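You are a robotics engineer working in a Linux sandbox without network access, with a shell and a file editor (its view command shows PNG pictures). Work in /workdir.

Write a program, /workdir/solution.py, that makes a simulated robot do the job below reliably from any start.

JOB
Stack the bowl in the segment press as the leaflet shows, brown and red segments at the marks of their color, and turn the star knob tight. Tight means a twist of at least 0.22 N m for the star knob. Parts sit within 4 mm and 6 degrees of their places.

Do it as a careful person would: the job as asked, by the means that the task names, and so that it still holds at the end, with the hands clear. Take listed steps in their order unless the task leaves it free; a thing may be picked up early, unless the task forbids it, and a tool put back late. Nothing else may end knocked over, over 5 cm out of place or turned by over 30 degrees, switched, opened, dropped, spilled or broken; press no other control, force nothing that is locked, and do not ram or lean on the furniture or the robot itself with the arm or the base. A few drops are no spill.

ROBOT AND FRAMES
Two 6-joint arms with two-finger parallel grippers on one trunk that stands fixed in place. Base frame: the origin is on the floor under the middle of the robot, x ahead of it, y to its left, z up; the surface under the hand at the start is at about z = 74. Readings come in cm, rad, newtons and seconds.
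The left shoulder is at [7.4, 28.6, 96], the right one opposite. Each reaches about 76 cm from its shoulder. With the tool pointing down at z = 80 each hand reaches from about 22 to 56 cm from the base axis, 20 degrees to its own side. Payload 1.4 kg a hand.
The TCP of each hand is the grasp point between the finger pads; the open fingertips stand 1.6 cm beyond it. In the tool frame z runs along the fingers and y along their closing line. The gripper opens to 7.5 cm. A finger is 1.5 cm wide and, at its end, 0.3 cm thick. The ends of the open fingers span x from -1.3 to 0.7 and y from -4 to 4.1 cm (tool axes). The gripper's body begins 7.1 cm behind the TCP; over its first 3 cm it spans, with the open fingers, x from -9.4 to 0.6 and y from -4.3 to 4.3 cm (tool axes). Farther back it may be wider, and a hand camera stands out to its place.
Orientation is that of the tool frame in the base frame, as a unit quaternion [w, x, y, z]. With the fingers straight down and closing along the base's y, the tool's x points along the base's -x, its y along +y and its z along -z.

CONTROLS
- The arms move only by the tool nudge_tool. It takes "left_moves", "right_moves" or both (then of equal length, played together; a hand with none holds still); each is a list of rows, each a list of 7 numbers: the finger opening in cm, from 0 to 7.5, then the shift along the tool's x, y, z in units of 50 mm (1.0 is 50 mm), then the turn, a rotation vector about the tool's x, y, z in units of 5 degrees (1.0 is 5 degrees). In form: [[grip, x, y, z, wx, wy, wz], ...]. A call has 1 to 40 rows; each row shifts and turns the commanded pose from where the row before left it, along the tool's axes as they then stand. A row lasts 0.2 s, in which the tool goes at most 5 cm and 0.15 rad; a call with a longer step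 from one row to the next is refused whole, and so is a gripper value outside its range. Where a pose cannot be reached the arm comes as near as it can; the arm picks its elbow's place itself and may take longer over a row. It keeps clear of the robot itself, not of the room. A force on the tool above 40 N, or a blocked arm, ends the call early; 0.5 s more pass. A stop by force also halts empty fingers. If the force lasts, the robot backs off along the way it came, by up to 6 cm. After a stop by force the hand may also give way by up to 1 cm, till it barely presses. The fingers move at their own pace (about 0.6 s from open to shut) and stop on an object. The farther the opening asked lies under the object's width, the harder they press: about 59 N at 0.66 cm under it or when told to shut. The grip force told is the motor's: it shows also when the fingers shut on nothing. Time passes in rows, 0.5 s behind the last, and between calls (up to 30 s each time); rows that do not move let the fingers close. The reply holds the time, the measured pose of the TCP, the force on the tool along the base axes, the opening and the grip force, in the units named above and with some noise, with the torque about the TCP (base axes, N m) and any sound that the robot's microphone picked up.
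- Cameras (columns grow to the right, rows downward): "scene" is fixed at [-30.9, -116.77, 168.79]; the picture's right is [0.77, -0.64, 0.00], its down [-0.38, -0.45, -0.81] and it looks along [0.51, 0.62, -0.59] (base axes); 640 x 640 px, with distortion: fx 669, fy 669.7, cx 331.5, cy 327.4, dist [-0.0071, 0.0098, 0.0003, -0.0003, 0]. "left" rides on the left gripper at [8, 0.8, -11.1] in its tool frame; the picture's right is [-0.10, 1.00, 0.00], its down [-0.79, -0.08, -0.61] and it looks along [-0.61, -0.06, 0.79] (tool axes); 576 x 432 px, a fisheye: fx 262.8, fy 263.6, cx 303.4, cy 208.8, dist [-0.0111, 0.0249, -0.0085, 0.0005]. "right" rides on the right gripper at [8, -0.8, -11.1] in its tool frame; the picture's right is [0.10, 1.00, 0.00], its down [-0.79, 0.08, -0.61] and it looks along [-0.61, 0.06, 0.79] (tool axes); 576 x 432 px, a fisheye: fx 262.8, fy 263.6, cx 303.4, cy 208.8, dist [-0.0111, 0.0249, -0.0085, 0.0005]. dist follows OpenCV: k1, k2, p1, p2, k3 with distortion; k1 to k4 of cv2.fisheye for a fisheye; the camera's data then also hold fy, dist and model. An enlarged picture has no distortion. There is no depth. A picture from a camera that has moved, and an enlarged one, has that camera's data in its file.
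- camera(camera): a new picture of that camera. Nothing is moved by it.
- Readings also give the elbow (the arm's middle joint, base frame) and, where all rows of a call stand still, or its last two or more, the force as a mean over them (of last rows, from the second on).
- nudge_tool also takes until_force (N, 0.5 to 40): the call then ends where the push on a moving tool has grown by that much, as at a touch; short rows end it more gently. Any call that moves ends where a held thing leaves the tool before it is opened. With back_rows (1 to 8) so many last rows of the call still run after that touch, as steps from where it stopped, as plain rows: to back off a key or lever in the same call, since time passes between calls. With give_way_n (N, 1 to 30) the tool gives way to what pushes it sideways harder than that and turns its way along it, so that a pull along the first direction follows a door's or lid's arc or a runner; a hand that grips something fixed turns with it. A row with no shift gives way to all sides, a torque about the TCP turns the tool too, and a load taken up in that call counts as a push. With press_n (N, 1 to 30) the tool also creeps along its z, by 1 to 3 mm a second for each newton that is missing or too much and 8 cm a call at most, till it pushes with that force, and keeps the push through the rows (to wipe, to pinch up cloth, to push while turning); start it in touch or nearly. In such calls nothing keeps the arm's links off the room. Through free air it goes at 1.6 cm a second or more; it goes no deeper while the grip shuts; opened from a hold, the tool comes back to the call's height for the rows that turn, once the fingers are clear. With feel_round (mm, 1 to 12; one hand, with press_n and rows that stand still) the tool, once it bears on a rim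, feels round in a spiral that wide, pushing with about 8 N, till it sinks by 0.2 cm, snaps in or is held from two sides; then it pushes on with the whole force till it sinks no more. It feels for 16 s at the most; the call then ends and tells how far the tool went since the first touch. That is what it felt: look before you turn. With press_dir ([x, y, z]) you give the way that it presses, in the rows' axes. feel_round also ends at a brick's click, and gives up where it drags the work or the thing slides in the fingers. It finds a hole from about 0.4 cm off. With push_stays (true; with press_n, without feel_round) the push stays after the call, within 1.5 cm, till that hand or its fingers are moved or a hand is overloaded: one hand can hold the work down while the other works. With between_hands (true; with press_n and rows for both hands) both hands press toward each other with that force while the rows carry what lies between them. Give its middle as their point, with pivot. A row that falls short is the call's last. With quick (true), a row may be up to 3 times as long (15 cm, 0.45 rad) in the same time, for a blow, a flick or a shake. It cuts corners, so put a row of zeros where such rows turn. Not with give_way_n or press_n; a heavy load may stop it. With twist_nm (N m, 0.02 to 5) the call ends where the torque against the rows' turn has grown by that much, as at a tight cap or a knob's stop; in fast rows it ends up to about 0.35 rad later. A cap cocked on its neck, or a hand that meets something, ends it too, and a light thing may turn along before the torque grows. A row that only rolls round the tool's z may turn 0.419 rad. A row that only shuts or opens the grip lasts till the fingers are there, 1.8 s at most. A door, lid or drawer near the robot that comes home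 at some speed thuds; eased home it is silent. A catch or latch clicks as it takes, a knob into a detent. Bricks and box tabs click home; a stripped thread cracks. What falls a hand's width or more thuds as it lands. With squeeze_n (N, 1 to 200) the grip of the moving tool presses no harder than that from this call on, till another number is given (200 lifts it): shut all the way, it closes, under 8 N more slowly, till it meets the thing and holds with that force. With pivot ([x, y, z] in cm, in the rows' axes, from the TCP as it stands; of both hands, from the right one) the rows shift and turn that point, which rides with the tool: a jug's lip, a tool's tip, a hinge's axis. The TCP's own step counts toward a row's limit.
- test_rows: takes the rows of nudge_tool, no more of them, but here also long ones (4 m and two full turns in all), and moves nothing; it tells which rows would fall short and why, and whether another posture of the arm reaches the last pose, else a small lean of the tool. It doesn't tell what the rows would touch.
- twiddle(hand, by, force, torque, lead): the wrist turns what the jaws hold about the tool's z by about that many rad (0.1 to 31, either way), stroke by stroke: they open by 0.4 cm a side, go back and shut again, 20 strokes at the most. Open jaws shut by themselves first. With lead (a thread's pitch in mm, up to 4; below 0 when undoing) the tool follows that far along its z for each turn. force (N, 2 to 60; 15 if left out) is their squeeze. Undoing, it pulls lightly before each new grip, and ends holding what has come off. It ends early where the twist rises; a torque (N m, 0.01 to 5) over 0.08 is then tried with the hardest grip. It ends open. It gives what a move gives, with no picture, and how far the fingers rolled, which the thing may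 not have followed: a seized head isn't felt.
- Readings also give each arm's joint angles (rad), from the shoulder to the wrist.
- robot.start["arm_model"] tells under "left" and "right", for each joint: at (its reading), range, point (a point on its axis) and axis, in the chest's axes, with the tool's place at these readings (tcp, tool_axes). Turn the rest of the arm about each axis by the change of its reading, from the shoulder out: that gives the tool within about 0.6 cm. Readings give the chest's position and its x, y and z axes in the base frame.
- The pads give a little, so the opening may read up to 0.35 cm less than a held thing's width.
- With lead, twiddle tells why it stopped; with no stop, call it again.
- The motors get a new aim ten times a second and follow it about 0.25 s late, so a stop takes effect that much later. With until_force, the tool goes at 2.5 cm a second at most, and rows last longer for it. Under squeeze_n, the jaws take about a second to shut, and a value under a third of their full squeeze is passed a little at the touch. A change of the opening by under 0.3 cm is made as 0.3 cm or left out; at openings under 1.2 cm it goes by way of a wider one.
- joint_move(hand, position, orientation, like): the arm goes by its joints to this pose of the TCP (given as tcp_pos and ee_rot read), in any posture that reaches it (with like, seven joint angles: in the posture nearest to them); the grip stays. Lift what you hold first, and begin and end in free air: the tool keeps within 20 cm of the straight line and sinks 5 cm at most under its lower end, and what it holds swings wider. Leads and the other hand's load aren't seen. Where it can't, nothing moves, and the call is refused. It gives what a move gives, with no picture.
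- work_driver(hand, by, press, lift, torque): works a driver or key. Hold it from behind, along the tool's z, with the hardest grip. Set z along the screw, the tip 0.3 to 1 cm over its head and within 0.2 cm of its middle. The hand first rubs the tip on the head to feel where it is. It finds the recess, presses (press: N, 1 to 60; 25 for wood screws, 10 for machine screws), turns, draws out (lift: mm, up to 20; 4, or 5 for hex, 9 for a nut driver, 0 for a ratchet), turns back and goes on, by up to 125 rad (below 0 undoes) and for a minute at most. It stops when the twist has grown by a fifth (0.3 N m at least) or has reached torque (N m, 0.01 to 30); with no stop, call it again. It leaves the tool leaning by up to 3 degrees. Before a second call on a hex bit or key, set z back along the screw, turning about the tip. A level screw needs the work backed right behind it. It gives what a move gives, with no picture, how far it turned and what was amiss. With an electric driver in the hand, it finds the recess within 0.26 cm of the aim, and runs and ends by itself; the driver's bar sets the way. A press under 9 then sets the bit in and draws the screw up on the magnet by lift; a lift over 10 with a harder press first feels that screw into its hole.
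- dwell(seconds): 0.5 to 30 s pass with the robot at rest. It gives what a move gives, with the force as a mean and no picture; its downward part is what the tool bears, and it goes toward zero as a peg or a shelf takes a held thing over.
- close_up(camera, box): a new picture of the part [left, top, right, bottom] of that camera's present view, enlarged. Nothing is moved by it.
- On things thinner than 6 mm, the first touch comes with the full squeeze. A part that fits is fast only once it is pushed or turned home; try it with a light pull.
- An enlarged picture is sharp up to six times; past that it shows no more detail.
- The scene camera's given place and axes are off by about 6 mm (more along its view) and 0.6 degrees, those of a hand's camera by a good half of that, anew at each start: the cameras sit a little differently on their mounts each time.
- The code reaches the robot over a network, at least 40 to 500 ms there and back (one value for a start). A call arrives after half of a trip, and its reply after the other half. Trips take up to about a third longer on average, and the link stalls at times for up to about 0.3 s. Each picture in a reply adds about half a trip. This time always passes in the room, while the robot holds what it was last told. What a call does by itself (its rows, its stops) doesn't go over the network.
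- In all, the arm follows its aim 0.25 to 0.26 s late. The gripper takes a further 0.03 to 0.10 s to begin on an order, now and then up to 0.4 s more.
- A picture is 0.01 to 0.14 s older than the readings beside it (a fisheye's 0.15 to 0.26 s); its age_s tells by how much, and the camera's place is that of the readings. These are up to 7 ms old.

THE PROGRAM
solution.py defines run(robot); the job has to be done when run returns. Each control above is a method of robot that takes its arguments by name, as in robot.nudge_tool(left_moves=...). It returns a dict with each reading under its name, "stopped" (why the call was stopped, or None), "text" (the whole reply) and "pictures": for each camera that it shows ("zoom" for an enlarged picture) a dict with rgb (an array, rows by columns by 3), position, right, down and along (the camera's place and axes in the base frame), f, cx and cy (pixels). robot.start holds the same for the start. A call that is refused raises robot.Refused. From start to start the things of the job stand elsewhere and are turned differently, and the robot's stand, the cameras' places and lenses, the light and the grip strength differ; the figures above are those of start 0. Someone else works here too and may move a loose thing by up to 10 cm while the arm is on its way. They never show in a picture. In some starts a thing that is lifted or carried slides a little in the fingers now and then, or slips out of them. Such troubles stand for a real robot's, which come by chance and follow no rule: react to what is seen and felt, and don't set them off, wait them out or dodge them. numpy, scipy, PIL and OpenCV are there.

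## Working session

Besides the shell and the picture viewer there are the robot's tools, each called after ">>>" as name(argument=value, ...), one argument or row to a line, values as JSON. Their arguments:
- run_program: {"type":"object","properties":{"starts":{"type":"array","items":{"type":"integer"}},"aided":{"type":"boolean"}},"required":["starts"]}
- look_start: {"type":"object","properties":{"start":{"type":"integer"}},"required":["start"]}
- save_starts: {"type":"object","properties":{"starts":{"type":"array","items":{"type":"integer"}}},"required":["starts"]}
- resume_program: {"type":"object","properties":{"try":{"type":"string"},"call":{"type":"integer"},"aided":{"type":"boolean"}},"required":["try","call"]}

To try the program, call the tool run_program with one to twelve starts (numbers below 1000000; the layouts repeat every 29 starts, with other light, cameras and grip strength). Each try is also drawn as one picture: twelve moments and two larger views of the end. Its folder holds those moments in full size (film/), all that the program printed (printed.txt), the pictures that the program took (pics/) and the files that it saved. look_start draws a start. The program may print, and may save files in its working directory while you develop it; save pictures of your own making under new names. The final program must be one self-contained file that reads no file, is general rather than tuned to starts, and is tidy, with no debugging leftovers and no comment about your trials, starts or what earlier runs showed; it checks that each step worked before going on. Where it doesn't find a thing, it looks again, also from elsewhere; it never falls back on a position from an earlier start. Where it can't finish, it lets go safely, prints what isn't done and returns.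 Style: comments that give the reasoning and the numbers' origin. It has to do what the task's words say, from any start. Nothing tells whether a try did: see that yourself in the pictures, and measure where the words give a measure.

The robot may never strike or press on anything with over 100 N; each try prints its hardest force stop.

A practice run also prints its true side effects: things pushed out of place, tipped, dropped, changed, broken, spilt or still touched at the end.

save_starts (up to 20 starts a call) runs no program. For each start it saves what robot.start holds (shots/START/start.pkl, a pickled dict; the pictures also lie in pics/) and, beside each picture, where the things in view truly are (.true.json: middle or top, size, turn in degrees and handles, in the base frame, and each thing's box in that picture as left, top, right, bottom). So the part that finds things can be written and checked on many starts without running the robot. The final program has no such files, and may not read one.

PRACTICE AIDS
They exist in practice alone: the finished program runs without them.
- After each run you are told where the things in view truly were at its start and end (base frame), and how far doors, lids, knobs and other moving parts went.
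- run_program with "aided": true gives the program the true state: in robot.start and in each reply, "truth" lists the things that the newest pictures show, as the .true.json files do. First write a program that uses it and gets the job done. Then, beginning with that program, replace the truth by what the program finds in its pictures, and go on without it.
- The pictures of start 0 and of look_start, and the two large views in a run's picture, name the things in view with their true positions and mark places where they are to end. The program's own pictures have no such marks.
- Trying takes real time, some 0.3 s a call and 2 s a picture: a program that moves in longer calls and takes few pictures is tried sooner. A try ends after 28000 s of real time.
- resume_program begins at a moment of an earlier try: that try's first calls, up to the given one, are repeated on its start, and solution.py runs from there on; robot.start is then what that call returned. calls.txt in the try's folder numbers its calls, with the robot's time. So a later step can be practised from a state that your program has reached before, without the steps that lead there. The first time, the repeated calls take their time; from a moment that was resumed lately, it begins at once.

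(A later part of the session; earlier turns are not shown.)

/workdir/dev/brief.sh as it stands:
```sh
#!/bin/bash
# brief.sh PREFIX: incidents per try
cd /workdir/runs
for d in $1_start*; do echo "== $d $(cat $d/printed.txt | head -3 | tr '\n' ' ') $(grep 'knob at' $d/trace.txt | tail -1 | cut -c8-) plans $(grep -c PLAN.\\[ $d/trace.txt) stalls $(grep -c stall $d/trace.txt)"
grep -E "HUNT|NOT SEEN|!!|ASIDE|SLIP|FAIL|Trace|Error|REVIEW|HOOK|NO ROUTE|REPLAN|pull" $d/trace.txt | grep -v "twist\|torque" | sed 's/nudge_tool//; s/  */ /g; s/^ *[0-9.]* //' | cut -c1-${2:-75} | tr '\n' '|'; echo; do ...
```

>>> run_program(
  starts=[107,109,110,111,112,113,114,115,116,122,124,126],
  aided=true,
)

```text
start 107: the program ran to its end; ended at 1465 s after 869 calls; force stops 0; side effects: none; picture: runs/029_start107/film.png
truly, at the start (base frame, cm): segment press middle [38.3, -22.6, 83.3], turned -83.0 degrees; maple segment middle [29.0, -9.1, 76.6], turned -94.0 degrees; walnut segment middle [28.8, 4.5, 76.6], turned -87.0 degrees; maple segment middle [30.3, -2.8, 76.6], turned 91.0 degrees; padauk segment middle [30.4, 16.9, 76.6], turned 93.0 degrees; maple segment middle [35.2, -9.1, 76.6], turned -88.0 degrees; walnut segment middle [35.0, 4.5, 76.6], turned -92.0 degrees; maple segment middle [35.1, -2.3, 76.6], turned -85.0 degrees; padauk segment middle [36.1, 9.6, 76.6], turned -11.0 degrees; maple segment middle [41.4, -9.0, 76.6], turned -93.0 degrees; walnut segment middle [42.0, 2.7, 76.6], turned 5.0 degrees; maple segment middle [41.3, -2.2, 76.6], turned -90.0 degrees; padauk segment middle [42.6, 18.5, 76.6], turned -17.0 degrees; centering spider middle [53.1, 2.2, 79.0], turned 180.0 degrees; large walnut ring middle [36.7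, -43.7, 76.4], turned -2.0 degrees; middle maple ring middle [43.2, -59.4, 76.4], turned -89.0 degrees
truly, at the end (base frame, cm): segment press middle [38.3, -22.6, 83.3], turned -83.0 degrees; maple segment middle [42.2, -27.9, 79.1], turned -143.0 degrees; walnut segment middle [43.5, -18.7, 79.1], turned -53.0 degrees; maple segment middle [34.3, -17.4, 79.1], turned 37.0 degrees; padauk segment middle [37.5, -16.1, 79.1], turned 7.0 degrees; maple segment middle [40.9, -16.5, 79.1], turned -23.0 degrees; walnut segment middle [39.1, -29.2, 79.1], turned -173.0 degrees; maple segment middle [35.7, -28.7, 79.1], turned 157.0 degrees; padauk segment middle [33.0, -26.6, 79.1], turned 127.0 degrees; maple segment middle [44.8, -21.9, 79.1], turned -83.0 degrees; walnut segment middle [32.2, -20.1, 79.1], turned 67.0 degrees; maple segment middle [31.7, -23.4, 79.1], turned 97.0 degrees; padauk segment middle [44.3, -25.3, 79.1], turned -113.0 degrees; centering spider middle [37.2, -22.2, 82.1], turned 157.0 degrees; large walnut ring middle [38.3, -22.8, 81.1], turned 97.0 degrees; middle maple ring middle [38.3, -22.8, 83.0], turned -143.0 degrees

start 109: the program ran to its end; ended at 1716 s after 1045 calls; force stops 0; side effects: none; picture: runs/029_start109/film.png
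truly, at the start (base frame, cm): segment press middle [38.7, -20.0, 83.3], turned -90.0 degrees; maple segment middle [25.2, -6.5, 75.2], turned -77.0 degrees; walnut segment middle [25.9, 7.7, 75.2], turned 109.0 degrees; maple segment middle [31.5, 1.8, 76.6], turned -92.0 degrees; padauk segment middle [34.0, 17.4, 76.6], turned -155.0 degrees; maple segment middle [37.7, -5.0, 76.6], turned -89.0 degrees; walnut segment middle [37.7, 8.6, 76.6], turned -93.0 degrees; maple segment middle [37.7, 1.8, 76.6], turned -86.0 degrees; padauk segment middle [39.3, 19.8, 76.6], turned 70.0 degrees; maple segment middle [43.9, -5.0, 76.6], turned -94.0 degrees; walnut segment middle [42.5, 7.3, 76.6], turned -103.0 degrees; maple segment middle [44.4, 0.6, 76.6], turned -170.0 degrees; padauk segment middle [45.5, 18.9, 76.6], turned 9.0 degrees; centering spider middle [61.3, 7.8, 79.0], turned 91.0 degrees; large walnut ring middle [37.3, -40.0, 76.4], turned -90.0 degrees; middle maple ring middle [45.0, -55.5, 76.4], turned -90.0 degrees
truly, at the end (base frame, cm): segment press middle [38.7, -20.0, 83.3], turned -90.0 degrees; maple segment middle [42.0, -14.3, 79.1], turned 150.0 degrees; walnut segment middle [32.9, -16.7, 79.1], turned -120.0 degrees; maple segment middle [45.3, -20.1, 79.1], turned -90.0 degrees; padauk segment middle [32.9, -23.3, 79.1], turned 120.0 degrees; maple segment middle [35.3, -25.7, 79.1], turned 150.0 degrees; walnut segment middle [38.6, -26.7, 79.1], turned 180.0 degrees; maple segment middle [32.0, -20.0, 79.1], turned 90.0 degrees; padauk segment middle [44.4, -23.4, 79.1], turned -120.0 degrees; maple segment middle [42.0, -25.8, 79.1], turned -150.0 degrees; walnut segment middle [44.5, -16.8, 79.1], turned -60.0 degrees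; maple segment middle [35.4, -14.3, 79.1], turned 29.0 degrees; centering spider middle [38.7, -21.2, 82.1], turned -93.0 degrees; large walnut ring middle [38.8, -20.0, 81.1], turned 0.0 degrees; middle maple ring middle [38.7, -20.1, 83.0], turned -151.0 degrees; small padauk ring middle [38.7, -20.0, 84.9], turned -32.0 degrees

start 110: the program ran to its end; ended at 1601 s after 918 calls; force stops 0; side effects: none; picture: runs/029_start110/film.png
truly, at the start (base frame, cm): segment press middle [38.7, -20.0, 83.3], turned -90.0 degrees; maple segment middle [24.9, -3.5, 75.5], turned -81.0 degrees; walnut segment middle [31.5, 8.6, 76.6], turned -88.0 degrees; maple segment middle [26.3, 0.2, 75.2], turned 100.0 degrees; padauk segment middle [34.9, 21.4, 76.6], turned -137.0 degrees; maple segment middle [37.7, -5.0, 76.6], turned -89.0 degrees; walnut segment middle [37.7, 8.6, 76.6], turned -93.0 degrees; maple segment middle [37.7, 1.8, 76.6], turned -86.0 degrees; padauk segment middle [37.7, 15.4, 76.6], turned -90.0 degrees; maple segment middle [43.9, -5.0, 76.6], turned -94.0 degrees; walnut segment middle [43.9, 8.6, 76.6], turned -87.0 degrees; maple segment middle [43.9, 1.8, 76.6], turned -91.0 degrees; padauk segment middle [42.5, 24.1, 76.1], turned 38.0 degrees; centering spider middle [57.9, 7.2, 79.0], turned 149.0 degrees; large walnut ring middle [37.3, -40.0, 76.4], turned -90.0 degrees; middle maple ring middle [45.0, -55.5, 76.4], turned -90.0 degrees
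truly, at the end (base frame, cm): segment press middle [38.7, -20.0, 83.3], turned -90.0 degrees; maple segment middle [35.4, -14.3, 79.1], turned 30.0 degrees; walnut segment middle [38.8, -26.6, 79.1], turned 180.0 degrees; maple segment middle [42.0, -14.2, 79.1], turned 150.0 degrees; padauk segment middle [44.5, -23.3, 79.1], turned -120.0 degrees; maple segment middle [42.0, -25.7, 79.1], turned -150.0 degrees; walnut segment middle [44.5, -16.7, 79.1], turned -60.0 degrees; maple segment middle [45.4, -20.0, 79.1], turned -89.0 degrees; padauk segment middle [33.1, -23.3, 79.1], turned 120.0 degrees; maple segment middle [35.4, -25.7, 79.1], turned 150.0 degrees; walnut segment middle [33.0, -16.7, 79.1], turned 61.0 degrees; maple segment middle [32.1, -19.9, 79.1], turned 90.0 degrees; padauk segment middle [38.7, -13.3, 79.1], turned 0.0 degrees; centering spider middle [39.8, -19.5, 82.1], turned 30.0 degrees; large walnut ring middle [38.7, -20.1, 81.1], turned 60.0 degrees; middle maple ring middle [38.8, -20.0, 83.0], turned -149.0 degrees
Stopped: no way was found to bring a washer to the press
Not done: 1 x washer not in the press
Not done: 1 x star knob not in the press
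Not done: the star knob is not tight

start 111: the program ran to its end; ended at 1982 s after 1074 calls; force stops 0; side effects: none; picture: runs/029_start111/film.png
truly, at the start (base frame, cm): segment press middle [43.7, -20.0, 83.3], turned -90.0 degrees; maple segment middle [36.5, -5.0, 76.6], turned -95.0 degrees; walnut segment middle [31.1, 10.8, 75.2], turned -106.0 degrees; maple segment middle [36.5, 1.8, 76.6], turned -92.0 degrees; padauk segment middle [31.5, 14.9, 75.2], turned -95.0 degrees; maple segment middle [43.0, -3.2, 76.6], turned 161.0 degrees; walnut segment middle [42.7, 8.6, 76.6], turned -93.0 degrees; maple segment middle [42.7, 1.8, 76.6], turned -86.0 degrees; padauk segment middle [40.2, 21.3, 76.6], turned -136.0 degrees; maple segment middle [48.9, -5.0, 76.6], turned -94.0 degrees; walnut segment middle [47.4, 12.4, 76.6], turned 67.0 degrees; maple segment middle [48.9, 1.8, 76.6], turned -91.0 degrees; padauk segment middle [48.5, 21.4, 76.6], turned 69.0 degrees; centering spider middle [66.3, 5.7, 79.0], turned 171.0 degrees; large walnut ring middle [42.3, -40.0, 76.4], turned -90.0 degrees; middle maple ring middle [49.5, -63.7, 76.3], turned 119.0 degrees
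truly, at the end (base frame, cm): segment press middle [43.7, -20.0, 83.3], turned -90.0 degrees; maple segment middle [37.1, -19.9, 79.1], turned 90.0 degrees; walnut segment middle [49.5, -16.7, 79.1], turned 120.0 degrees; maple segment middle [50.4, -20.0, 79.1], turned -90.0 degrees; padauk segment middle [43.8, -13.3, 79.1], turned 0.0 degrees; maple segment middle [47.0, -25.8, 79.1], turned -150.0 degrees; walnut segment middle [43.7, -26.6, 79.1], turned 179.0 degrees; maple segment middle [40.4, -25.7, 79.1], turned 149.0 degrees; padauk segment middle [49.4, -23.3, 79.1], turned -120.0 degrees; walnut segment middle [38.0, -16.6, 79.1], turned 60.0 degrees; maple segment middle [47.1, -14.3, 79.1], turned -30.0 degrees; padauk segment middle [38.0, -23.2, 79.1], turned 120.0 degrees; centering spider middle [42.8, -19.3, 82.1], turned 147.0 degrees; large walnut ring middle [43.7, -19.9, 81.1], turned 88.0 degrees; middle maple ring middle [43.7, -19.9, 83.0], turned 88.0 degrees; small padauk ring middle [43.7, -19.9, 84.9], turned -34.0 degrees

start 112: the program ran to its end; ended at 1465 s after 830 calls; force stops 0; side effects: none; picture: runs/029_start112/film.png
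truly, at the start (base frame, cm): segment press middle [30.2, -19.5, 83.3], turned 173.0 degrees; maple segment middle [25.6, -6.2, 76.6], turned -170.0 degrees; walnut segment middle [26.5, 8.6, 76.6], turned -88.0 degrees; maple segment middle [24.1, 1.4, 76.6], turned 140.0 degrees; padauk segment middle [20.4, 18.5, 75.5], turned -124.0 degrees; maple segment middle [32.7, -5.0, 76.6], turned -89.0 degrees; walnut segment middle [32.7, 8.6, 76.6], turned -93.0 degrees; maple segment middle [32.7, 1.8, 76.6], turned -86.0 degrees; padauk segment middle [35.8, 21.5, 76.6], turned 41.0 degrees; maple segment middle [39.9, -4.9, 76.6], turned -2.0 degrees; walnut segment middle [38.9, 8.6, 76.6], turned -87.0 degrees; maple segment middle [37.1, 2.0, 76.6], turned -100.0 degrees; padauk segment middle [40.5, 14.3, 76.6], turned 162.0 degrees; centering spider middle [53.8, 0.6, 79.0], turned 36.0 degrees; large walnut ring middle [32.3, -40.0, 76.4], turned -90.0 degrees; middle maple ring middle [40.0, -55.5, 76.4], turned -90.0 degrees
truly, at the end (base frame, cm): segment press middle [30.2, -19.5, 83.3], turned 173.0 degrees; maple segment middle [35.5, -23.5, 79.1], turned -127.0 degrees; walnut segment middle [32.7, -25.6, 79.1], turned -157.0 degrees; maple segment middle [29.4, -26.1, 79.1], turned 174.0 degrees; padauk segment middle [26.2, -24.8, 79.1], turned -37.0 degrees; maple segment middle [24.1, -22.1, 79.1], turned 113.0 degrees; walnut segment middle [34.2, -14.3, 79.1], turned -37.0 degrees; maple segment middle [30.9, -12.9, 79.1], turned -7.0 degrees; padauk segment middle [27.6, -13.4, 79.1], turned 23.0 degrees; maple segment middle [36.3, -16.9, 79.1], turned -67.0 degrees; walnut segment middle [23.6, -18.8, 79.1], turned 83.0 degrees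; maple segment middle [24.8, -15.6, 79.1], turned 53.0 degrees; padauk segment middle [36.8, -20.4, 79.1], turned -97.0 degrees; centering spider middle [29.1, -19.4, 82.1], turned 173.0 degrees; large walnut ring middle [30.3, -19.5, 81.1], turned 23.0 degrees; middle maple ring middle [30.2, -19.5, 83.0], turned -67.0 degrees

start 113: the program ran to its end; ended at 1536 s after 819 calls; force stops 0; side effects: none; picture: runs/029_start113/film.png
truly, at the start (base frame, cm): segment press middle [33.7, -25.0, 83.3], turned -90.0 degrees; maple segment middle [20.2, -14.1, 75.2], turned -29.0 degrees; walnut segment middle [24.2, 2.9, 76.6], turned 146.0 degrees; maple segment middle [26.5, -3.2, 76.6], turned -92.0 degrees; padauk segment middle [23.6, 11.2, 76.6], turned 56.0 degrees; maple segment middle [29.0, -9.9, 76.6], turned -75.0 degrees; walnut segment middle [30.6, 3.9, 76.6], turned 136.0 degrees; maple segment middle [32.7, -3.2, 76.6], turned -86.0 degrees; padauk segment middle [31.4, 21.1, 75.5], turned 152.0 degrees; maple segment middle [40.8, -10.9, 76.6], turned -2.0 degrees; walnut segment middle [40.5, 4.4, 76.6], turned 145.0 degrees; maple segment middle [38.9, -3.2, 76.6], turned -91.0 degrees; padauk segment middle [38.9, 10.4, 76.6], turned -95.0 degrees; centering spider middle [50.0, -2.1, 79.0], turned -28.0 degrees; large walnut ring middle [32.3, -45.0, 76.4], turned -90.0 degrees; middle maple ring middle [40.0, -60.5, 76.4], turned -90.0 degrees
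truly, at the end (base frame, cm): segment press middle [33.7, -25.0, 83.3], turned -90.0 degrees; maple segment middle [37.0, -19.3, 79.1], turned 150.0 degrees; walnut segment middle [33.6, -31.6, 79.1], turned 180.0 degrees; maple segment middle [40.3, -25.1, 79.1], turned -90.0 degrees; padauk segment middle [33.7, -18.4, 79.1], turned 0.0 degrees; maple segment middle [27.1, -24.9, 79.1], turned 90.0 degrees; walnut segment middle [28.0, -21.7, 79.1], turned 60.0 degrees; maple segment middle [30.4, -30.7, 79.1], turned 149.0 degrees; padauk segment middle [39.4, -28.4, 79.1], turned -120.0 degrees; maple segment middle [30.5, -19.2, 79.1], turned 30.0 degrees; walnut segment middle [39.4, -21.7, 79.1], turned -60.0 degrees; maple segment middle [37.0, -30.8, 79.1], turned -150.0 degrees; padauk segment middle [27.9, -28.3, 79.1], turned 120.0 degrees; centering spider middle [33.7, -26.2, 82.1], turned -89.0 degrees; large walnut ring middle [33.6, -25.0, 81.1], turned -1.0 degrees; middle maple ring middle [33.6, -25.0, 83.0], turned -152.0 degrees

start 114: the program ran to its end; ended at 1337 s after 829 calls; force stops 0; side effects: none; picture: runs/029_start114/film.png
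truly, at the start (base frame, cm): segment press middle [38.7, -20.0, 83.3], turned -90.0 degrees; maple segment middle [32.0, -6.7, 76.6], turned 159.0 degrees; walnut segment middle [31.5, 8.6, 76.6], turned -88.0 degrees; maple segment middle [29.2, 3.1, 76.6], turned 59.0 degrees; padauk segment middle [30.2, 22.9, 76.6], turned -139.0 degrees; maple segment middle [37.8, -6.4, 76.6], turned -81.0 degrees; walnut segment middle [37.7, 8.6, 76.6], turned -93.0 degrees; maple segment middle [37.7, 1.8, 76.6], turned -86.0 degrees; padauk segment middle [38.4, 22.6, 76.6], turned -96.0 degrees; maple segment middle [43.9, -5.0, 76.6], turned -94.0 degrees; walnut segment middle [42.5, 6.5, 76.6], turned 166.0 degrees; maple segment middle [43.9, 1.8, 76.6], turned -91.0 degrees; padauk segment middle [44.2, 14.1, 76.6], turned -140.0 degrees; centering spider middle [52.9, 0.7, 79.0], turned 90.0 degrees; large walnut ring middle [37.3, -40.0, 76.4], turned -90.0 degrees; middle maple ring middle [45.0, -55.5, 76.4], turned -90.0 degrees
truly, at the end (base frame, cm): segment press middle [38.7, -20.0, 83.3], turned -90.0 degrees; maple segment middle [32.0, -20.0, 79.1], turned 90.0 degrees; walnut segment middle [38.6, -26.7, 79.1], turned 180.0 degrees; maple segment middle [35.4, -14.3, 79.1], turned 29.0 degrees; padauk segment middle [44.4, -23.4, 79.1], turned -121.0 degrees; maple segment middle [45.3, -20.1, 79.1], turned -91.0 degrees; walnut segment middle [44.4, -16.8, 79.1], turned -60.0 degrees; maple segment middle [35.3, -25.7, 79.1], turned 150.0 degrees; padauk segment middle [38.7, -13.4, 79.1], turned -1.0 degrees; maple segment middle [41.9, -25.8, 79.1], turned -150.0 degrees; walnut segment middle [32.9, -16.7, 79.1], turned 60.0 degrees;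 maple segment middle [42.0, -14.3, 79.1], turned -31.0 degrees; padauk segment middle [32.9, -23.3, 79.1], turned 120.0 degrees; centering spider middle [39.7, -19.5, 82.2], turned 30.0 degrees; large walnut ring middle [38.8, -20.0, 81.1], turned 89.0 degrees; middle maple ring middle [38.6, -20.2, 83.0], turned -121.0 degrees

start 115: the program ran to its end; ended at 1740 s after 973 calls; force stops 0; side effects: none; picture: runs/029_start115/film.png
truly, at the start (base frame, cm): segment press middle [38.7, -20.0, 83.3], turned -90.0 degrees; maple segment middle [25.7, -2.1, 75.5], turned -97.0 degrees; walnut segment middle [31.5, 8.6, 76.6], turned -88.0 degrees; maple segment middle [31.5, 1.8, 76.6], turned -92.0 degrees; padauk segment middle [30.5, 18.2, 76.6], turned -63.0 degrees; maple segment middle [37.7, -5.0, 76.6], turned -89.0 degrees; walnut segment middle [37.7, 8.6, 76.6], turned -93.0 degrees; maple segment middle [37.7, 1.8, 76.6], turned -86.0 degrees; padauk segment middle [40.4, 18.9, 76.6], turned 102.0 degrees; maple segment middle [42.4, -3.5, 76.6], turned -21.0 degrees; walnut segment middle [43.9, 8.6, 76.6], turned -87.0 degrees; maple segment middle [43.9, 1.8, 76.6], turned -91.0 degrees; padauk segment middle [44.8, 18.2, 76.6], turned -81.0 degrees; centering spider middle [61.1, -16.6, 79.0], turned -116.0 degrees; large walnut ring middle [37.3, -40.0, 76.4], turned -90.0 degrees; middle maple ring middle [44.4, -63.8, 76.3], turned 94.0 degrees
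truly, at the end (base frame, cm): segment press middle [38.7, -20.0, 83.3], turned -90.0 degrees; maple segment middle [42.1, -14.3, 79.1], turned 150.0 degrees; walnut segment middle [38.6, -26.6, 79.1], turned 180.0 degrees; maple segment middle [45.4, -20.1, 79.1], turned -90.0 degrees; padauk segment middle [38.8, -13.4, 79.1], turned 0.0 degrees; maple segment middle [42.0, -25.8, 79.1], turned -150.0 degrees; walnut segment middle [44.5, -16.8, 79.1], turned -60.0 degrees; maple segment middle [32.1, -19.9, 79.1], turned 90.0 degrees; padauk segment middle [32.9, -23.3, 79.1], turned 119.0 degrees; maple segment middle [35.5, -14.2, 79.1], turned 30.0 degrees; walnut segment middle [33.0, -16.6, 79.1], turned 60.0 degrees; maple segment middle [35.4, -25.7, 79.1], turned 149.0 degrees; padauk segment middle [44.4, -23.4, 79.1], turned -121.0 degrees; large walnut ring middle [38.8, -20.1, 81.1], turned -1.0 degrees; middle maple ring middle [38.7, -20.1, 83.0], turned 148.0 degrees; small padauk ring middle [38.8, -20.0, 84.9], turned 179.0 degrees

start 116: the program ran to its end; ended at 1632 s after 902 calls; force stops 0; side effects: none; picture: runs/029_start116/film.png
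truly, at the start (base frame, cm): segment press middle [38.7, -20.0, 83.3], turned -90.0 degrees; maple segment middle [31.5, -5.0, 76.6], turned -95.0 degrees; walnut segment middle [31.5, 8.6, 76.6], turned -88.0 degrees; maple segment middle [31.5, 1.8, 76.6], turned -92.0 degrees; padauk segment middle [26.1, 25.8, 75.5], turned -153.0 degrees; maple segment middle [37.7, -5.0, 76.6], turned -89.0 degrees; walnut segment middle [39.1, 9.6, 76.6], turned 113.0 degrees; maple segment middle [37.7, 1.8, 76.6], turned -86.0 degrees; padauk segment middle [36.2, 19.8, 76.6], turned -17.0 degrees; maple segment middle [43.9, -5.0, 76.6], turned -94.0 degrees; walnut segment middle [43.9, 8.6, 76.6], turned -87.0 degrees; maple segment middle [43.9, 1.8, 76.6], turned -91.0 degrees; padauk segment middle [41.8, 17.2, 76.6], turned 99.0 degrees; centering spider middle [53.4, 2.4, 79.0], turned 40.0 degrees; large walnut ring middle [37.3, -40.0, 76.4], turned -90.0 degrees; middle maple ring middle [45.4, -59.5, 76.4], turned -35.0 degrees
truly, at the end (base frame, cm): segment press middle [38.7, -20.0, 83.3], turned -90.0 degrees; maple segment middle [35.3, -25.7, 79.1], turned 150.0 degrees; walnut segment middle [38.6, -26.7, 79.1], turned 180.0 degrees; maple segment middle [41.9, -25.8, 79.1], turned -150.0 degrees; padauk segment middle [44.4, -23.4, 79.1], turned 60.0 degrees; maple segment middle [42.1, -14.3, 79.1], turned -31.0 degrees; walnut segment middle [33.0, -16.7, 79.1], turned 59.0 degrees; maple segment middle [32.1, -20.0, 79.1], turned 90.0 degrees; padauk segment middle [38.7, -13.4, 79.1], turned 0.0 degrees; maple segment middle [45.3, -20.1, 79.1], turned -90.0 degrees; walnut segment middle [44.5, -16.8, 79.1], turned -60.0 degrees; maple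 segment middle [35.4, -14.3, 79.1], turned 29.0 degrees; padauk segment middle [32.9, -23.3, 79.1], turned 119.0 degrees; centering spider middle [37.7, -19.5, 82.1], turned 150.0 degrees; large walnut ring middle [38.8, -20.1, 81.1], turned -1.0 degrees; middle maple ring middle [38.7, -20.0, 83.0], turned -91.0 degrees

start 122: the program ran to its end; ended at 2108 s after 1078 calls; force stops 0; side effects: none; picture: runs/029_start122/film.png
truly, at the start (base frame, cm): segment press middle [38.7, -20.0, 83.3], turned -90.0 degrees; maple segment middle [25.4, -4.9, 75.2], turned 127.0 degrees; walnut segment middle [31.5, 8.6, 76.6], turned -88.0 degrees; maple segment middle [30.8, 2.7, 76.6], turned 58.0 degrees; padauk segment middle [28.6, 15.1, 76.6], turned 130.0 degrees; maple segment middle [36.4, -6.0, 76.6], turned 168.0 degrees; walnut segment middle [36.2, 9.9, 76.6], turned -141.0 degrees; maple segment middle [37.7, 1.8, 76.6], turned -86.0 degrees; padauk segment middle [37.9, 21.8, 76.6], turned -88.0 degrees; maple segment middle [45.5, -3.7, 76.6], turned 144.0 degrees; walnut segment middle [43.9, 8.6, 76.6], turned -87.0 degrees; maple segment middle [43.9, 1.8, 76.6], turned -91.0 degrees; padauk segment middle [43.9, 15.4, 76.6], turned -95.0 degrees; centering spider middle [52.7, 11.9, 79.0], turned -25.0 degrees; large walnut ring middle [37.3, -40.0, 76.4], turned -90.0 degrees; middle maple ring middle [49.8, -64.2, 76.2], turned -115.0 degrees
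truly, at the end (base frame, cm): segment press middle [38.7, -20.1, 83.3], turned -90.0 degrees; maple segment middle [42.1, -14.3, 79.1], turned 150.0 degrees; walnut segment middle [38.7, -26.7, 79.1], turned 180.0 degrees; maple segment middle [35.4, -14.3, 79.1], turned 29.0 degrees; padauk segment middle [38.8, -13.4, 79.1], turned 0.0 degrees; maple segment middle [42.0, -25.8, 79.1], turned -150.0 degrees; walnut segment middle [44.5, -16.8, 79.1], turned -60.0 degrees; maple segment middle [45.3, -20.1, 79.1], turned -90.0 degrees; padauk segment middle [44.4, -23.4, 79.1], turned -120.0 degrees; maple segment middle [32.1, -20.0, 79.1], turned 90.0 degrees; walnut segment middle [33.0, -16.7, 79.1], turned 59.0 degrees; maple segment middle [35.4, -25.7, 79.1], turned 150.0 degrees; padauk segment middle [32.9, -23.3, 79.1], turned 120.0 degrees; centering spider middle [38.7, -21.2, 82.2], turned -90.0 degrees; large walnut ring middle [38.7, -20.1, 81.1], turned -32.0 degrees; middle maple ring middle [38.8, -20.0, 83.0], turned -90.0 degrees

start 124: the program ran to its end; ended at 2149 s after 1223 calls; force stops 0; side effects: none; picture: runs/029_start124/film.png
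truly, at the start (base frame, cm): segment press middle [46.9, -19.9, 83.3], turned -90.0 degrees; maple segment middle [42.1, -6.9, 76.6], turned -93.0 degrees; walnut segment middle [39.9, 8.7, 76.6], turned -88.0 degrees; maple segment middle [39.9, 1.9, 76.6], turned -92.0 degrees; padauk segment middle [38.9, 26.1, 75.2], turned 7.0 degrees; maple segment middle [46.0, -4.9, 76.6], turned -89.0 degrees; walnut segment middle [45.0, 10.6, 76.6], turned 176.0 degrees; maple segment middle [46.1, 1.9, 76.6], turned -86.0 degrees; padauk segment middle [46.9, 16.8, 76.6], turned -61.0 degrees; maple segment middle [52.2, -5.0, 76.6], turned -94.0 degrees; walnut segment middle [52.3, 8.6, 76.6], turned -87.0 degrees; maple segment middle [52.3, 1.8, 76.6], turned -91.0 degrees; padauk segment middle [52.8, 18.0, 76.6], turned 105.0 degrees; centering spider middle [71.6, -20.1, 79.0], turned 179.0 degrees; large walnut ring middle [45.4, -39.9, 76.4], turned -90.0 degrees; middle maple ring middle [53.8, -61.7, 76.4], turned -101.0 degrees
truly, at the end (base frame, cm): segment press middle [46.9, -19.9, 83.3], turned -90.0 degrees; maple segment middle [50.3, -14.2, 79.1], turned -31.0 degrees; walnut segment middle [46.8, -26.5, 79.1], turned 180.0 degrees; maple segment middle [40.3, -19.8, 79.1], turned 90.0 degrees; padauk segment middle [52.6, -23.3, 79.1], turned -120.0 degrees; maple segment middle [50.1, -25.7, 79.1], turned -150.0 degrees; walnut segment middle [52.7, -16.7, 79.1], turned -61.0 degrees; maple segment middle [43.5, -25.6, 79.1], turned 150.0 degrees; padauk segment middle [47.0, -13.3, 79.1], turned -1.0 degrees; maple segment middle [43.6, -14.1, 79.1], turned 29.0 degrees; walnut segment middle [41.2, -16.5, 79.1], turned 59.0 degrees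; maple segment middle [53.5, -20.0, 79.1], turned -91.0 degrees; padauk segment middle [41.1, -23.2, 79.1], turned 120.0 degrees; centering spider middle [45.9, -19.3, 82.1], turned 149.0 degrees; large walnut ring middle [46.8, -19.9, 81.1], turned 118.0 degrees; middle maple ring middle [46.9, -19.8, 83.0], turned -62.0 degrees

start 126: the program ran to its end; ended at 1924 s after 1107 calls; force stops 0; side effects: none; picture: runs/029_start126/film.png
truly, at the start (base frame, cm): segment press middle [38.7, -20.0, 83.3], turned -90.0 degrees; maple segment middle [31.5, -5.0, 76.6], turned -95.0 degrees; walnut segment middle [31.5, 8.6, 76.6], turned -88.0 degrees; maple segment middle [26.1, 0.9, 75.2], turned 86.0 degrees; padauk segment middle [37.0, 25.2, 75.5], turned 162.0 degrees; maple segment middle [37.7, -5.0, 76.6], turned -89.0 degrees; walnut segment middle [37.7, 8.6, 76.6], turned -93.0 degrees; maple segment middle [37.7, 1.8, 76.6], turned -86.0 degrees; padauk segment middle [37.3, 16.8, 76.6], turned 72.0 degrees; maple segment middle [43.9, -5.0, 76.6], turned -94.0 degrees; walnut segment middle [43.4, 6.9, 76.6], turned 30.0 degrees; maple segment middle [43.9, 1.8, 76.6], turned -91.0 degrees; padauk segment middle [50.2, 25.6, 75.2], turned -8.0 degrees; centering spider middle [59.3, 0.9, 79.0], turned 91.0 degrees; large walnut ring middle [37.3, -40.0, 76.4], turned -90.0 degrees; middle maple ring middle [45.0, -55.5, 76.4], turned -90.0 degrees
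truly, at the end (base frame, cm): segment press middle [38.7, -20.0, 83.3], turned -90.0 degrees; maple segment middle [35.3, -25.7, 79.1], turned 150.0 degrees; walnut segment middle [38.6, -26.7, 79.1], turned 180.0 degrees; maple segment middle [42.0, -14.3, 79.1], turned -30.0 degrees; padauk segment middle [32.9, -23.3, 79.1], turned 120.0 degrees; maple segment middle [32.1, -20.0, 79.1], turned 90.0 degrees; walnut segment middle [44.4, -16.8, 79.1], turned -60.0 degrees; maple segment middle [45.3, -20.1, 79.1], turned -90.0 degrees; padauk segment middle [38.8, -13.4, 79.1], turned 0.0 degrees; maple segment middle [42.0, -25.8, 79.1], turned -151.0 degrees; walnut segment middle [33.0, -16.7, 79.1], turned 60.0 degrees; maple segment middle [35.4, -14.3, 79.1], turned 29.0 degrees; padauk segment middle [44.4, -23.4, 79.1], turned -120.0 degrees; centering spider middle [39.7, -19.5, 82.1], turned 30.0 degrees; large walnut ring middle [38.8, -20.0, 81.1], turned 58.0 degrees; middle maple ring middle [38.7, -20.1, 83.0], turned -151.0 degrees
```

```bash
cd /workdir/dev; bash brief.sh 029; awk '/PLAN.*base disc/{f=1} f{print}' ../runs/029_start110/trace.txt | cut -c1-170 | tail -40; grep " map " ../runs/029_start110/trace.txt
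```

```text
== 029_start107  z310 knob at [  0.3  -0.3 162.6] plans 20 stalls 24

== 029_start109  z374 knob at [  0.2  -0.3 162.4] plans 27 stalls 37
z116 PICK FAILED 4.21|z313 HOOK [ 68.6 -50.2 78.2] [ 0.6 -0.2 -0.8] [-7.1 5.5 -0.6]|z313 REVIEW padauk ring|
== 029_start110 Stopped: no way was found to bring a washer to the press Not done: 1 x washer not in the press Not done: 1 x star knob not in the press   plans 27 stalls 35
z223 PICK FAILED 3.99|z246 !! left hand out of reach, approached as far as the arm can: row 1 (ro|z246 PICK FAILED 3.12|z246 HUNT spider [58.9 7.7 80. ] False|z254 PRESS NOT SEEN|z266 !! heard: thud stopped in row 9 (right hand): the held thing left the |z266 SLIPPED 0.0 [ 44.3 -36.8 97.4]|z266 HUNT walnut ring [ 38.3 -38.9 95.9] False|z289 PICK FAILED 3.66|z290 HOOK [ 68.9 -57.1 77.5] [ 0.7 -0.3 -0.6] [-9. 0.6 -0.1]|z290 REVIEW padauk ring|z345 PICK FAILED 5.19|z345 REVIEW washer|z346 REVIEW washer|z347 REVIEW washer|
== 029_start111  z368 knob at [  0.2  -0.5 162.7] plans 34 stalls 32
z22 PICK FAILED 4.22|z24 REPLAN False|z28 REPLAN False|z41 PICK FAILED 4.2|z43 REPLAN False|z56 PICK FAILED 4.2|z57 PICK FAILED 3.91|z57 HUNT walnut segment [30.3 11.9 75.4] False|z111 PICK FAILED 4.01|z117 REPLAN False|z227 REPLAN False|z240 REPLAN False|z268 !! left hand out of reach, approached as far as the arm can: row 1 (ro|z296 !! stopped in row 7 (right hand): the held thing left the tool|z296 SLIPPED 0.0 [ 43.6 -62.4 97.9]|z296 HUNT maple ring [ 49. -62.7 97.4] False|z309 HOOK [ 74.7 -40. 78.2] [ 0.8 -0.1 -0.6] [-8.9 1.3 -0.8]|z309 REVIEW padauk ring|
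== 029_start112  z279 knob at [  0.1  -0.1 162.5] plans 25 stalls 12
z136 REPLAN False|z191 PICK FAILED 2.41|z223 HOOK [ 62.1 -60.8 78.4] [ 0.5 -0.3 -0.8] [-7.9 4.3 -0.7]|z223 REVIEW padauk ring|z226 REPLAN False|
== 029_start113  z272 knob at [  0.5  -0.3 162.8] plans 23 stalls 6
z247 HUNT star knob [27.9 -7.7 77. ] False|
== 029_start114  z283 knob at [ -0.1  -0.1 162.3] plans 20 stalls 11
z89 REPLAN False|
== 029_start115  z340 knob at [  0.1  -0.4 162.5] plans 23 stalls 28
z63 REPLAN False|z76 REPLAN False|
== 029_start116  z313 knob at [  0.1  -0.2 162.1] plans 23 stalls 22
z67 REPLAN False|z83 PICK FAILED 4.21|z249 HOOK [ 65.5 -65.1 78.2] [ 0.6 -0.4 -0.7] [-3.1 8.5 -0.7]|z249 REVIEW padauk ring|
== 029_start122  z405 knob at [  0.4  -0.5 161.5] plans 25 stalls 40
z154 REPLAN True|z158 REPLAN False|z344 HOOK [ 66.5 -56.6 78.6] [ 0.5 -0.2 -0.8] [-8.2 3.6 -0.9]|z344 REVIEW padauk ring|z357 PICK FAILED 6.53|
== 029_start124  z437 knob at [  0.2   0.1 161.9] plans 29 stalls 50
z211 REPLAN False|z237 REPLAN False|z365 HOOK [ 71.1 -58.4 78.3] [ 0.7 -0.3 -0.6] [-8.7 -2.5 -0.9]|z365 REVIEW padauk ring|z391 !! right hand out of reach, approached as far as the arm can: row 1 (r|z415 pull [-1.5 1. 5.9 -0. 0.4 0. ]|z424 !! right hand out of reach, approached as far as the arm can: row 1 (r|
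== 029_start126  z398 knob at [  0.2  -0.9 162.6] plans 30 stalls 43
z104 REPLAN False|z131 REPLAN False|z161 PICK FAILED 4.0|z240 REPLAN False|z336 HOOK [ 65.3 -64.1 78.4] [ 0.6 -0.4 -0.7] [-8.9 -1.5 -2.5]|z336 REVIEW padauk ring|z338 HOOK [ 61.9 -66.1 78.3] [ 0.6 -0.4 -0.7] [-7.6 4.9 -0.7]|z338 REVIEW padauk ring|z374 PICK FAILED 5.96|z375 PICK FAILED 5.96|
1495.4 z330   stall [ -2.3  -0.5 -53.2  -1.    0.6  -0. ] [-3.4 -1.3  0. ]
1497.9 z330   step [  0.4   0.9 -10.9  -1.2   1.1  -0.1] [6.9 3.6 2.5]
1497.9 z331   stall [  0.5   0.8 -53.3  -1.2   1.   -0. ] [-2.8 -0.3  0. ]
1500.3 z331   step [  0.3   1.5 -10.7  -1.4   1.1   0.2] [6.1 3.2 2.8]
1500.3 z332   stall [  0.3   0.9 -53.2  -1.4   1.2  -0. ] [-2.4  0.9  0. ]
1503.7 z332   step [ 1.8 -0.6 -9.6 -0.3  1.4 -0.7] [-1.8 -2.1  4.4]
1505.9 z332   step [ 2.2 -0.8 -9.2  0.1  1.4 -0.6] [-2.7 -1.9  5.5]
1505.9 z333   stall [  2.3  -0.3 -51.7   0.1   1.4  -0. ] [1.8 0.1 0. ]
1505.9 z334 down [ 2.4 -0.1 -9.2  0.2  1.4 -0. ]
1513.0 z336 gate [ 0.9  0.8 -9.6  0.   0.1 -0. ]
1515.5 z337 gate [ 1.2  0.2 -4.5  0.1 -0.9  0. ]
1519.9 z338 gate [-1.1 -0.5 -4.9  0.3 -0.5  0. ]
1522.5 z339 gate [ 2.6  1.4  1.5  0.3 -0.5 -0. ]
1524.9 z340 gate [ 0.3  0.3 -0.1  0.1  0.  -0. ]
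1527.4 z340   step [ -0.7   0.5 -10.9  -0.2   0.8   0. ] [6.3 4.1 2.4]
1529.5 z340   step [ -3.1  -0.7 -10.8  -0.3   1.3  -0.4] [-3.   0.6  6. ]
1529.5 z341   stall [ -3.2  -0.8 -53.3  -0.6   1.3  -0. ] [-3.7 -1.   0. ]
1532.7 z341   step [ 3.6  1.3 -8.9 -0.3 -0.  -0.3] [ 5.3  2.9 -0.2]
1534.9 z341   step [ 2.6  0.3 -6.  -0.2 -0.4 -0.3] [-1.6  1.   3.2]
1536.4 z341   step [ 2.6  0.4 -2.7  0.1 -0.8 -0.5] [-1.1  0.1  3.4]
1537.8 z341   step [ 2.9  0.1  1.2  0.2 -0.7 -0.6] [-0.7  1.2  4.3]
1537.8 z342 down [ 2.7  0.6  1.5  0.2 -0.6  0. ]
1540.4 z342   sink [  2.6   0.8 -29.7   0.2  -0.8  -0. ] [-0.6  0.8  3.3] 43.5
1542.0 z342   sink [  2.6   1.  -14.3   0.1  -0.7   0. ] [-0.3  0.9  3.6] 43.6
1543.5 z342   sink [ 3.  -0.2 -3.4  0.6 -0.8 -0.3] [ 0.6 -1.1  3.7] 19.3
1545.0 z342   sink [ 2.6  0.  -0.2  0.6 -0.7 -0.2] [-2.3  1.1  6.9] 18.6
1545.0 z343    press right 0.54 375 [ 0.5  0.6 -0.2  0.3 -0.5 -0.1]
1545.0 z343 seat [ 2.1 -0.1 -0.8  0.8 -0.3 -0. ] [-2.3  1.1  6.9]
1551.3 z344 LEFT base disc [ 2.1  0.4 -0.6 -0.2 -0.1  0. ] 0.76 306
1551.3 z344 PLAN [call 906] washer [ 27.9 -50.9  75.4] t90 lean 30 pinch 0 right -> [ 34.8 -34.9] t35 effort 1 lean 25 cost 29 cpu 164 wall 2277
1558.9 z345    refit TARGET washer [ 27.9 -50.9  75.4] 0.7 [30.5 14.3  3.4  0.  -0.1  3.8]
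1558.9 z345    refit  star knob [ 31.2 -61.   77. ] 0.59 [36.4 16.9  0.4  0.9 -1.   4.3]
1558.9 z345 PICK FAILED 5.19
1558.9 z345 REVIEW washer
1571.0 z346    refit TARGET washer [ 30.9 -49.4  75.7] 0.46 [-3.6  0.4 -5.3 -0.   0.1 -0.2]
1571.0 z346 REVIEW washer
1579.7 z347    refit TARGET washer [ 30.6 -49.4  75.2] 0.57 [ 2.3  0.7 -1.6 -0.  -2.1  0.3]
1579.7 z347 REVIEW washer
1587.2 z348    refit TARGET washer [ 30.8 -49.3  75. ] 0.55 [-1.5  0.8  1.1  0.   0.8 -0.1]
1600.6 z348 END cpu 189.21 wall 2329.26
  93.9 z21 map wr[ 38 -40]t0 mr[ 46 -56]t0 pr[ 68 -58]t0 ss[59  7]t0 bd[ 63 -19]t0 ms[45  2]t0 ms[45 -5]t0 ms[39  2]t0 ms[39 -5]t0 ms[26  1]t90 ms[26 -3]t90 ws[32  9]t0 ws[39  9]t0 ws[45  9]t0 ps[43 25]t35 ps[35 22]t0 ps[38 16]t0 sk[ 31 -61]t1 ww[ 28 -51]t90
```

```bash
cd /workdir/dev; python3 show.py 29_110 2 600 345 346 347 348; cat t_case.py; cat offline.py
```

```text
"""python3 t_case.py RUN:CALL[:x,y] ..: the whole way planned for the hardest wanted thing (or the one near x,y)"""
from offline import *
import time
np.set_printoptions(suppress=True,linewidth=200,precision=1)
def lean(T): return round(float(np.degrees(np.arccos(min(1,-T[2,2])))))
def way(p):
    out=[]
    for st in p.stations:
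        T=p.places[st[1]]; out.append(f"{'LR'[st[0]]}{'seat' if p.seat_at(st[1]) else T[:2,3].round().astype(int)}t{tilt_of(T)}p{st[2]}l{lean(T@p.grips[st[2:]])}")
    return ' '.join(out)
if __name__=='__main__':
  for a in sys.argv[1:]:
    run,call,*xy=a.split(':'); job=world(run,int(call)); room=job.room
    seats=job.open_seats(); wanted=[t for t in room.things if t.seat is None and not t.lost and any(s.kind is t.kind for s in seats)]
    if xy: wanted=[min(wanted,key=lambda t:norm(t.pose[:2,3]-np.array(xy[0].split(','),float)))]
    for t in wanted:
        t.spurned=[]; t.failures=0
        t0=time.time(); p=job.best_plan([t],seats)
        print(a,t.kind.name,t.pose[:3,3],'down',-t.pose[2,:3],f'out {room.ground.outside(t.pose[:3,3]):.1f}','NOPLAN' if p is None else f'e{p.effort} c{p.cost:.0f} {way(p)}',f'{time.time()-t0:.0f}s',flush=True)
"""job,L=world('13_9',call): a Job with the state saved at (or before) that call; getview(run,n) for its pictures"""
from show import *
globals().update(G)
class Fake:
    Refused=Exception
    def __init__(s,start): s.start=start
def say(*a): pass
G['say']=say; G['MM']=[10,10,10,57,57,57]; G['notefit']=lambda *a,**k:None
def states(run): return sorted(int(os.path.basename(p)[6:-4]) for p in glob.glob(rundir(run)+'/state_*.pkl'))
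def world(run,call=10**9):
    c=max(s for s in states(run) if s<=call); d=pickle.load(open(f'{rundir(run)}/state_{c}.pkl','rb'))
    job=Job(Fake(pickle.load(open(rundir(run)+'/start.pkl','rb')))); room=job.room; seats=[s for step in job.steps for s in step]
    for a,s in zip(job.arms,d['arms']): a.__dict__.update(s)
    job.gauge.state[:]=d['gauge'][0]; job.gauge.covariance=d['gauge'][1]; room.press=d['press']
    room.ground=g=Ground.__new__(Ground); g.__dict__.update(d['ground']); g.field=Solids(g.field); g.solids=Solids(g.solids)
    for s in d['things']:
        t=Thing(KINDS[s['kind']],None); t.__dict__.update({k:v for k,v in s.items() if k not in('kind','at')}); room.things.append(t)
        for i in s['at']:
            if len(seats)>i and seats[i].kind is t.kind: seats[i].thing=t
    return job
def tilt_of(T): return round(float(np.degrees(np.arccos(min(1,abs(T[2,2]))))))
def closeup(v,kind,T,label,r=None):
    s=v.towards(T[:3,3],r or 1.6*kind.radius,100/(r or 1.6*kind.radius)); im=overlay(s,[(kind.shape,T,(0,255,0))],1,.7); cv2.putText(im,label,(3,14),0,.45,(255,255,0),1); return im
```

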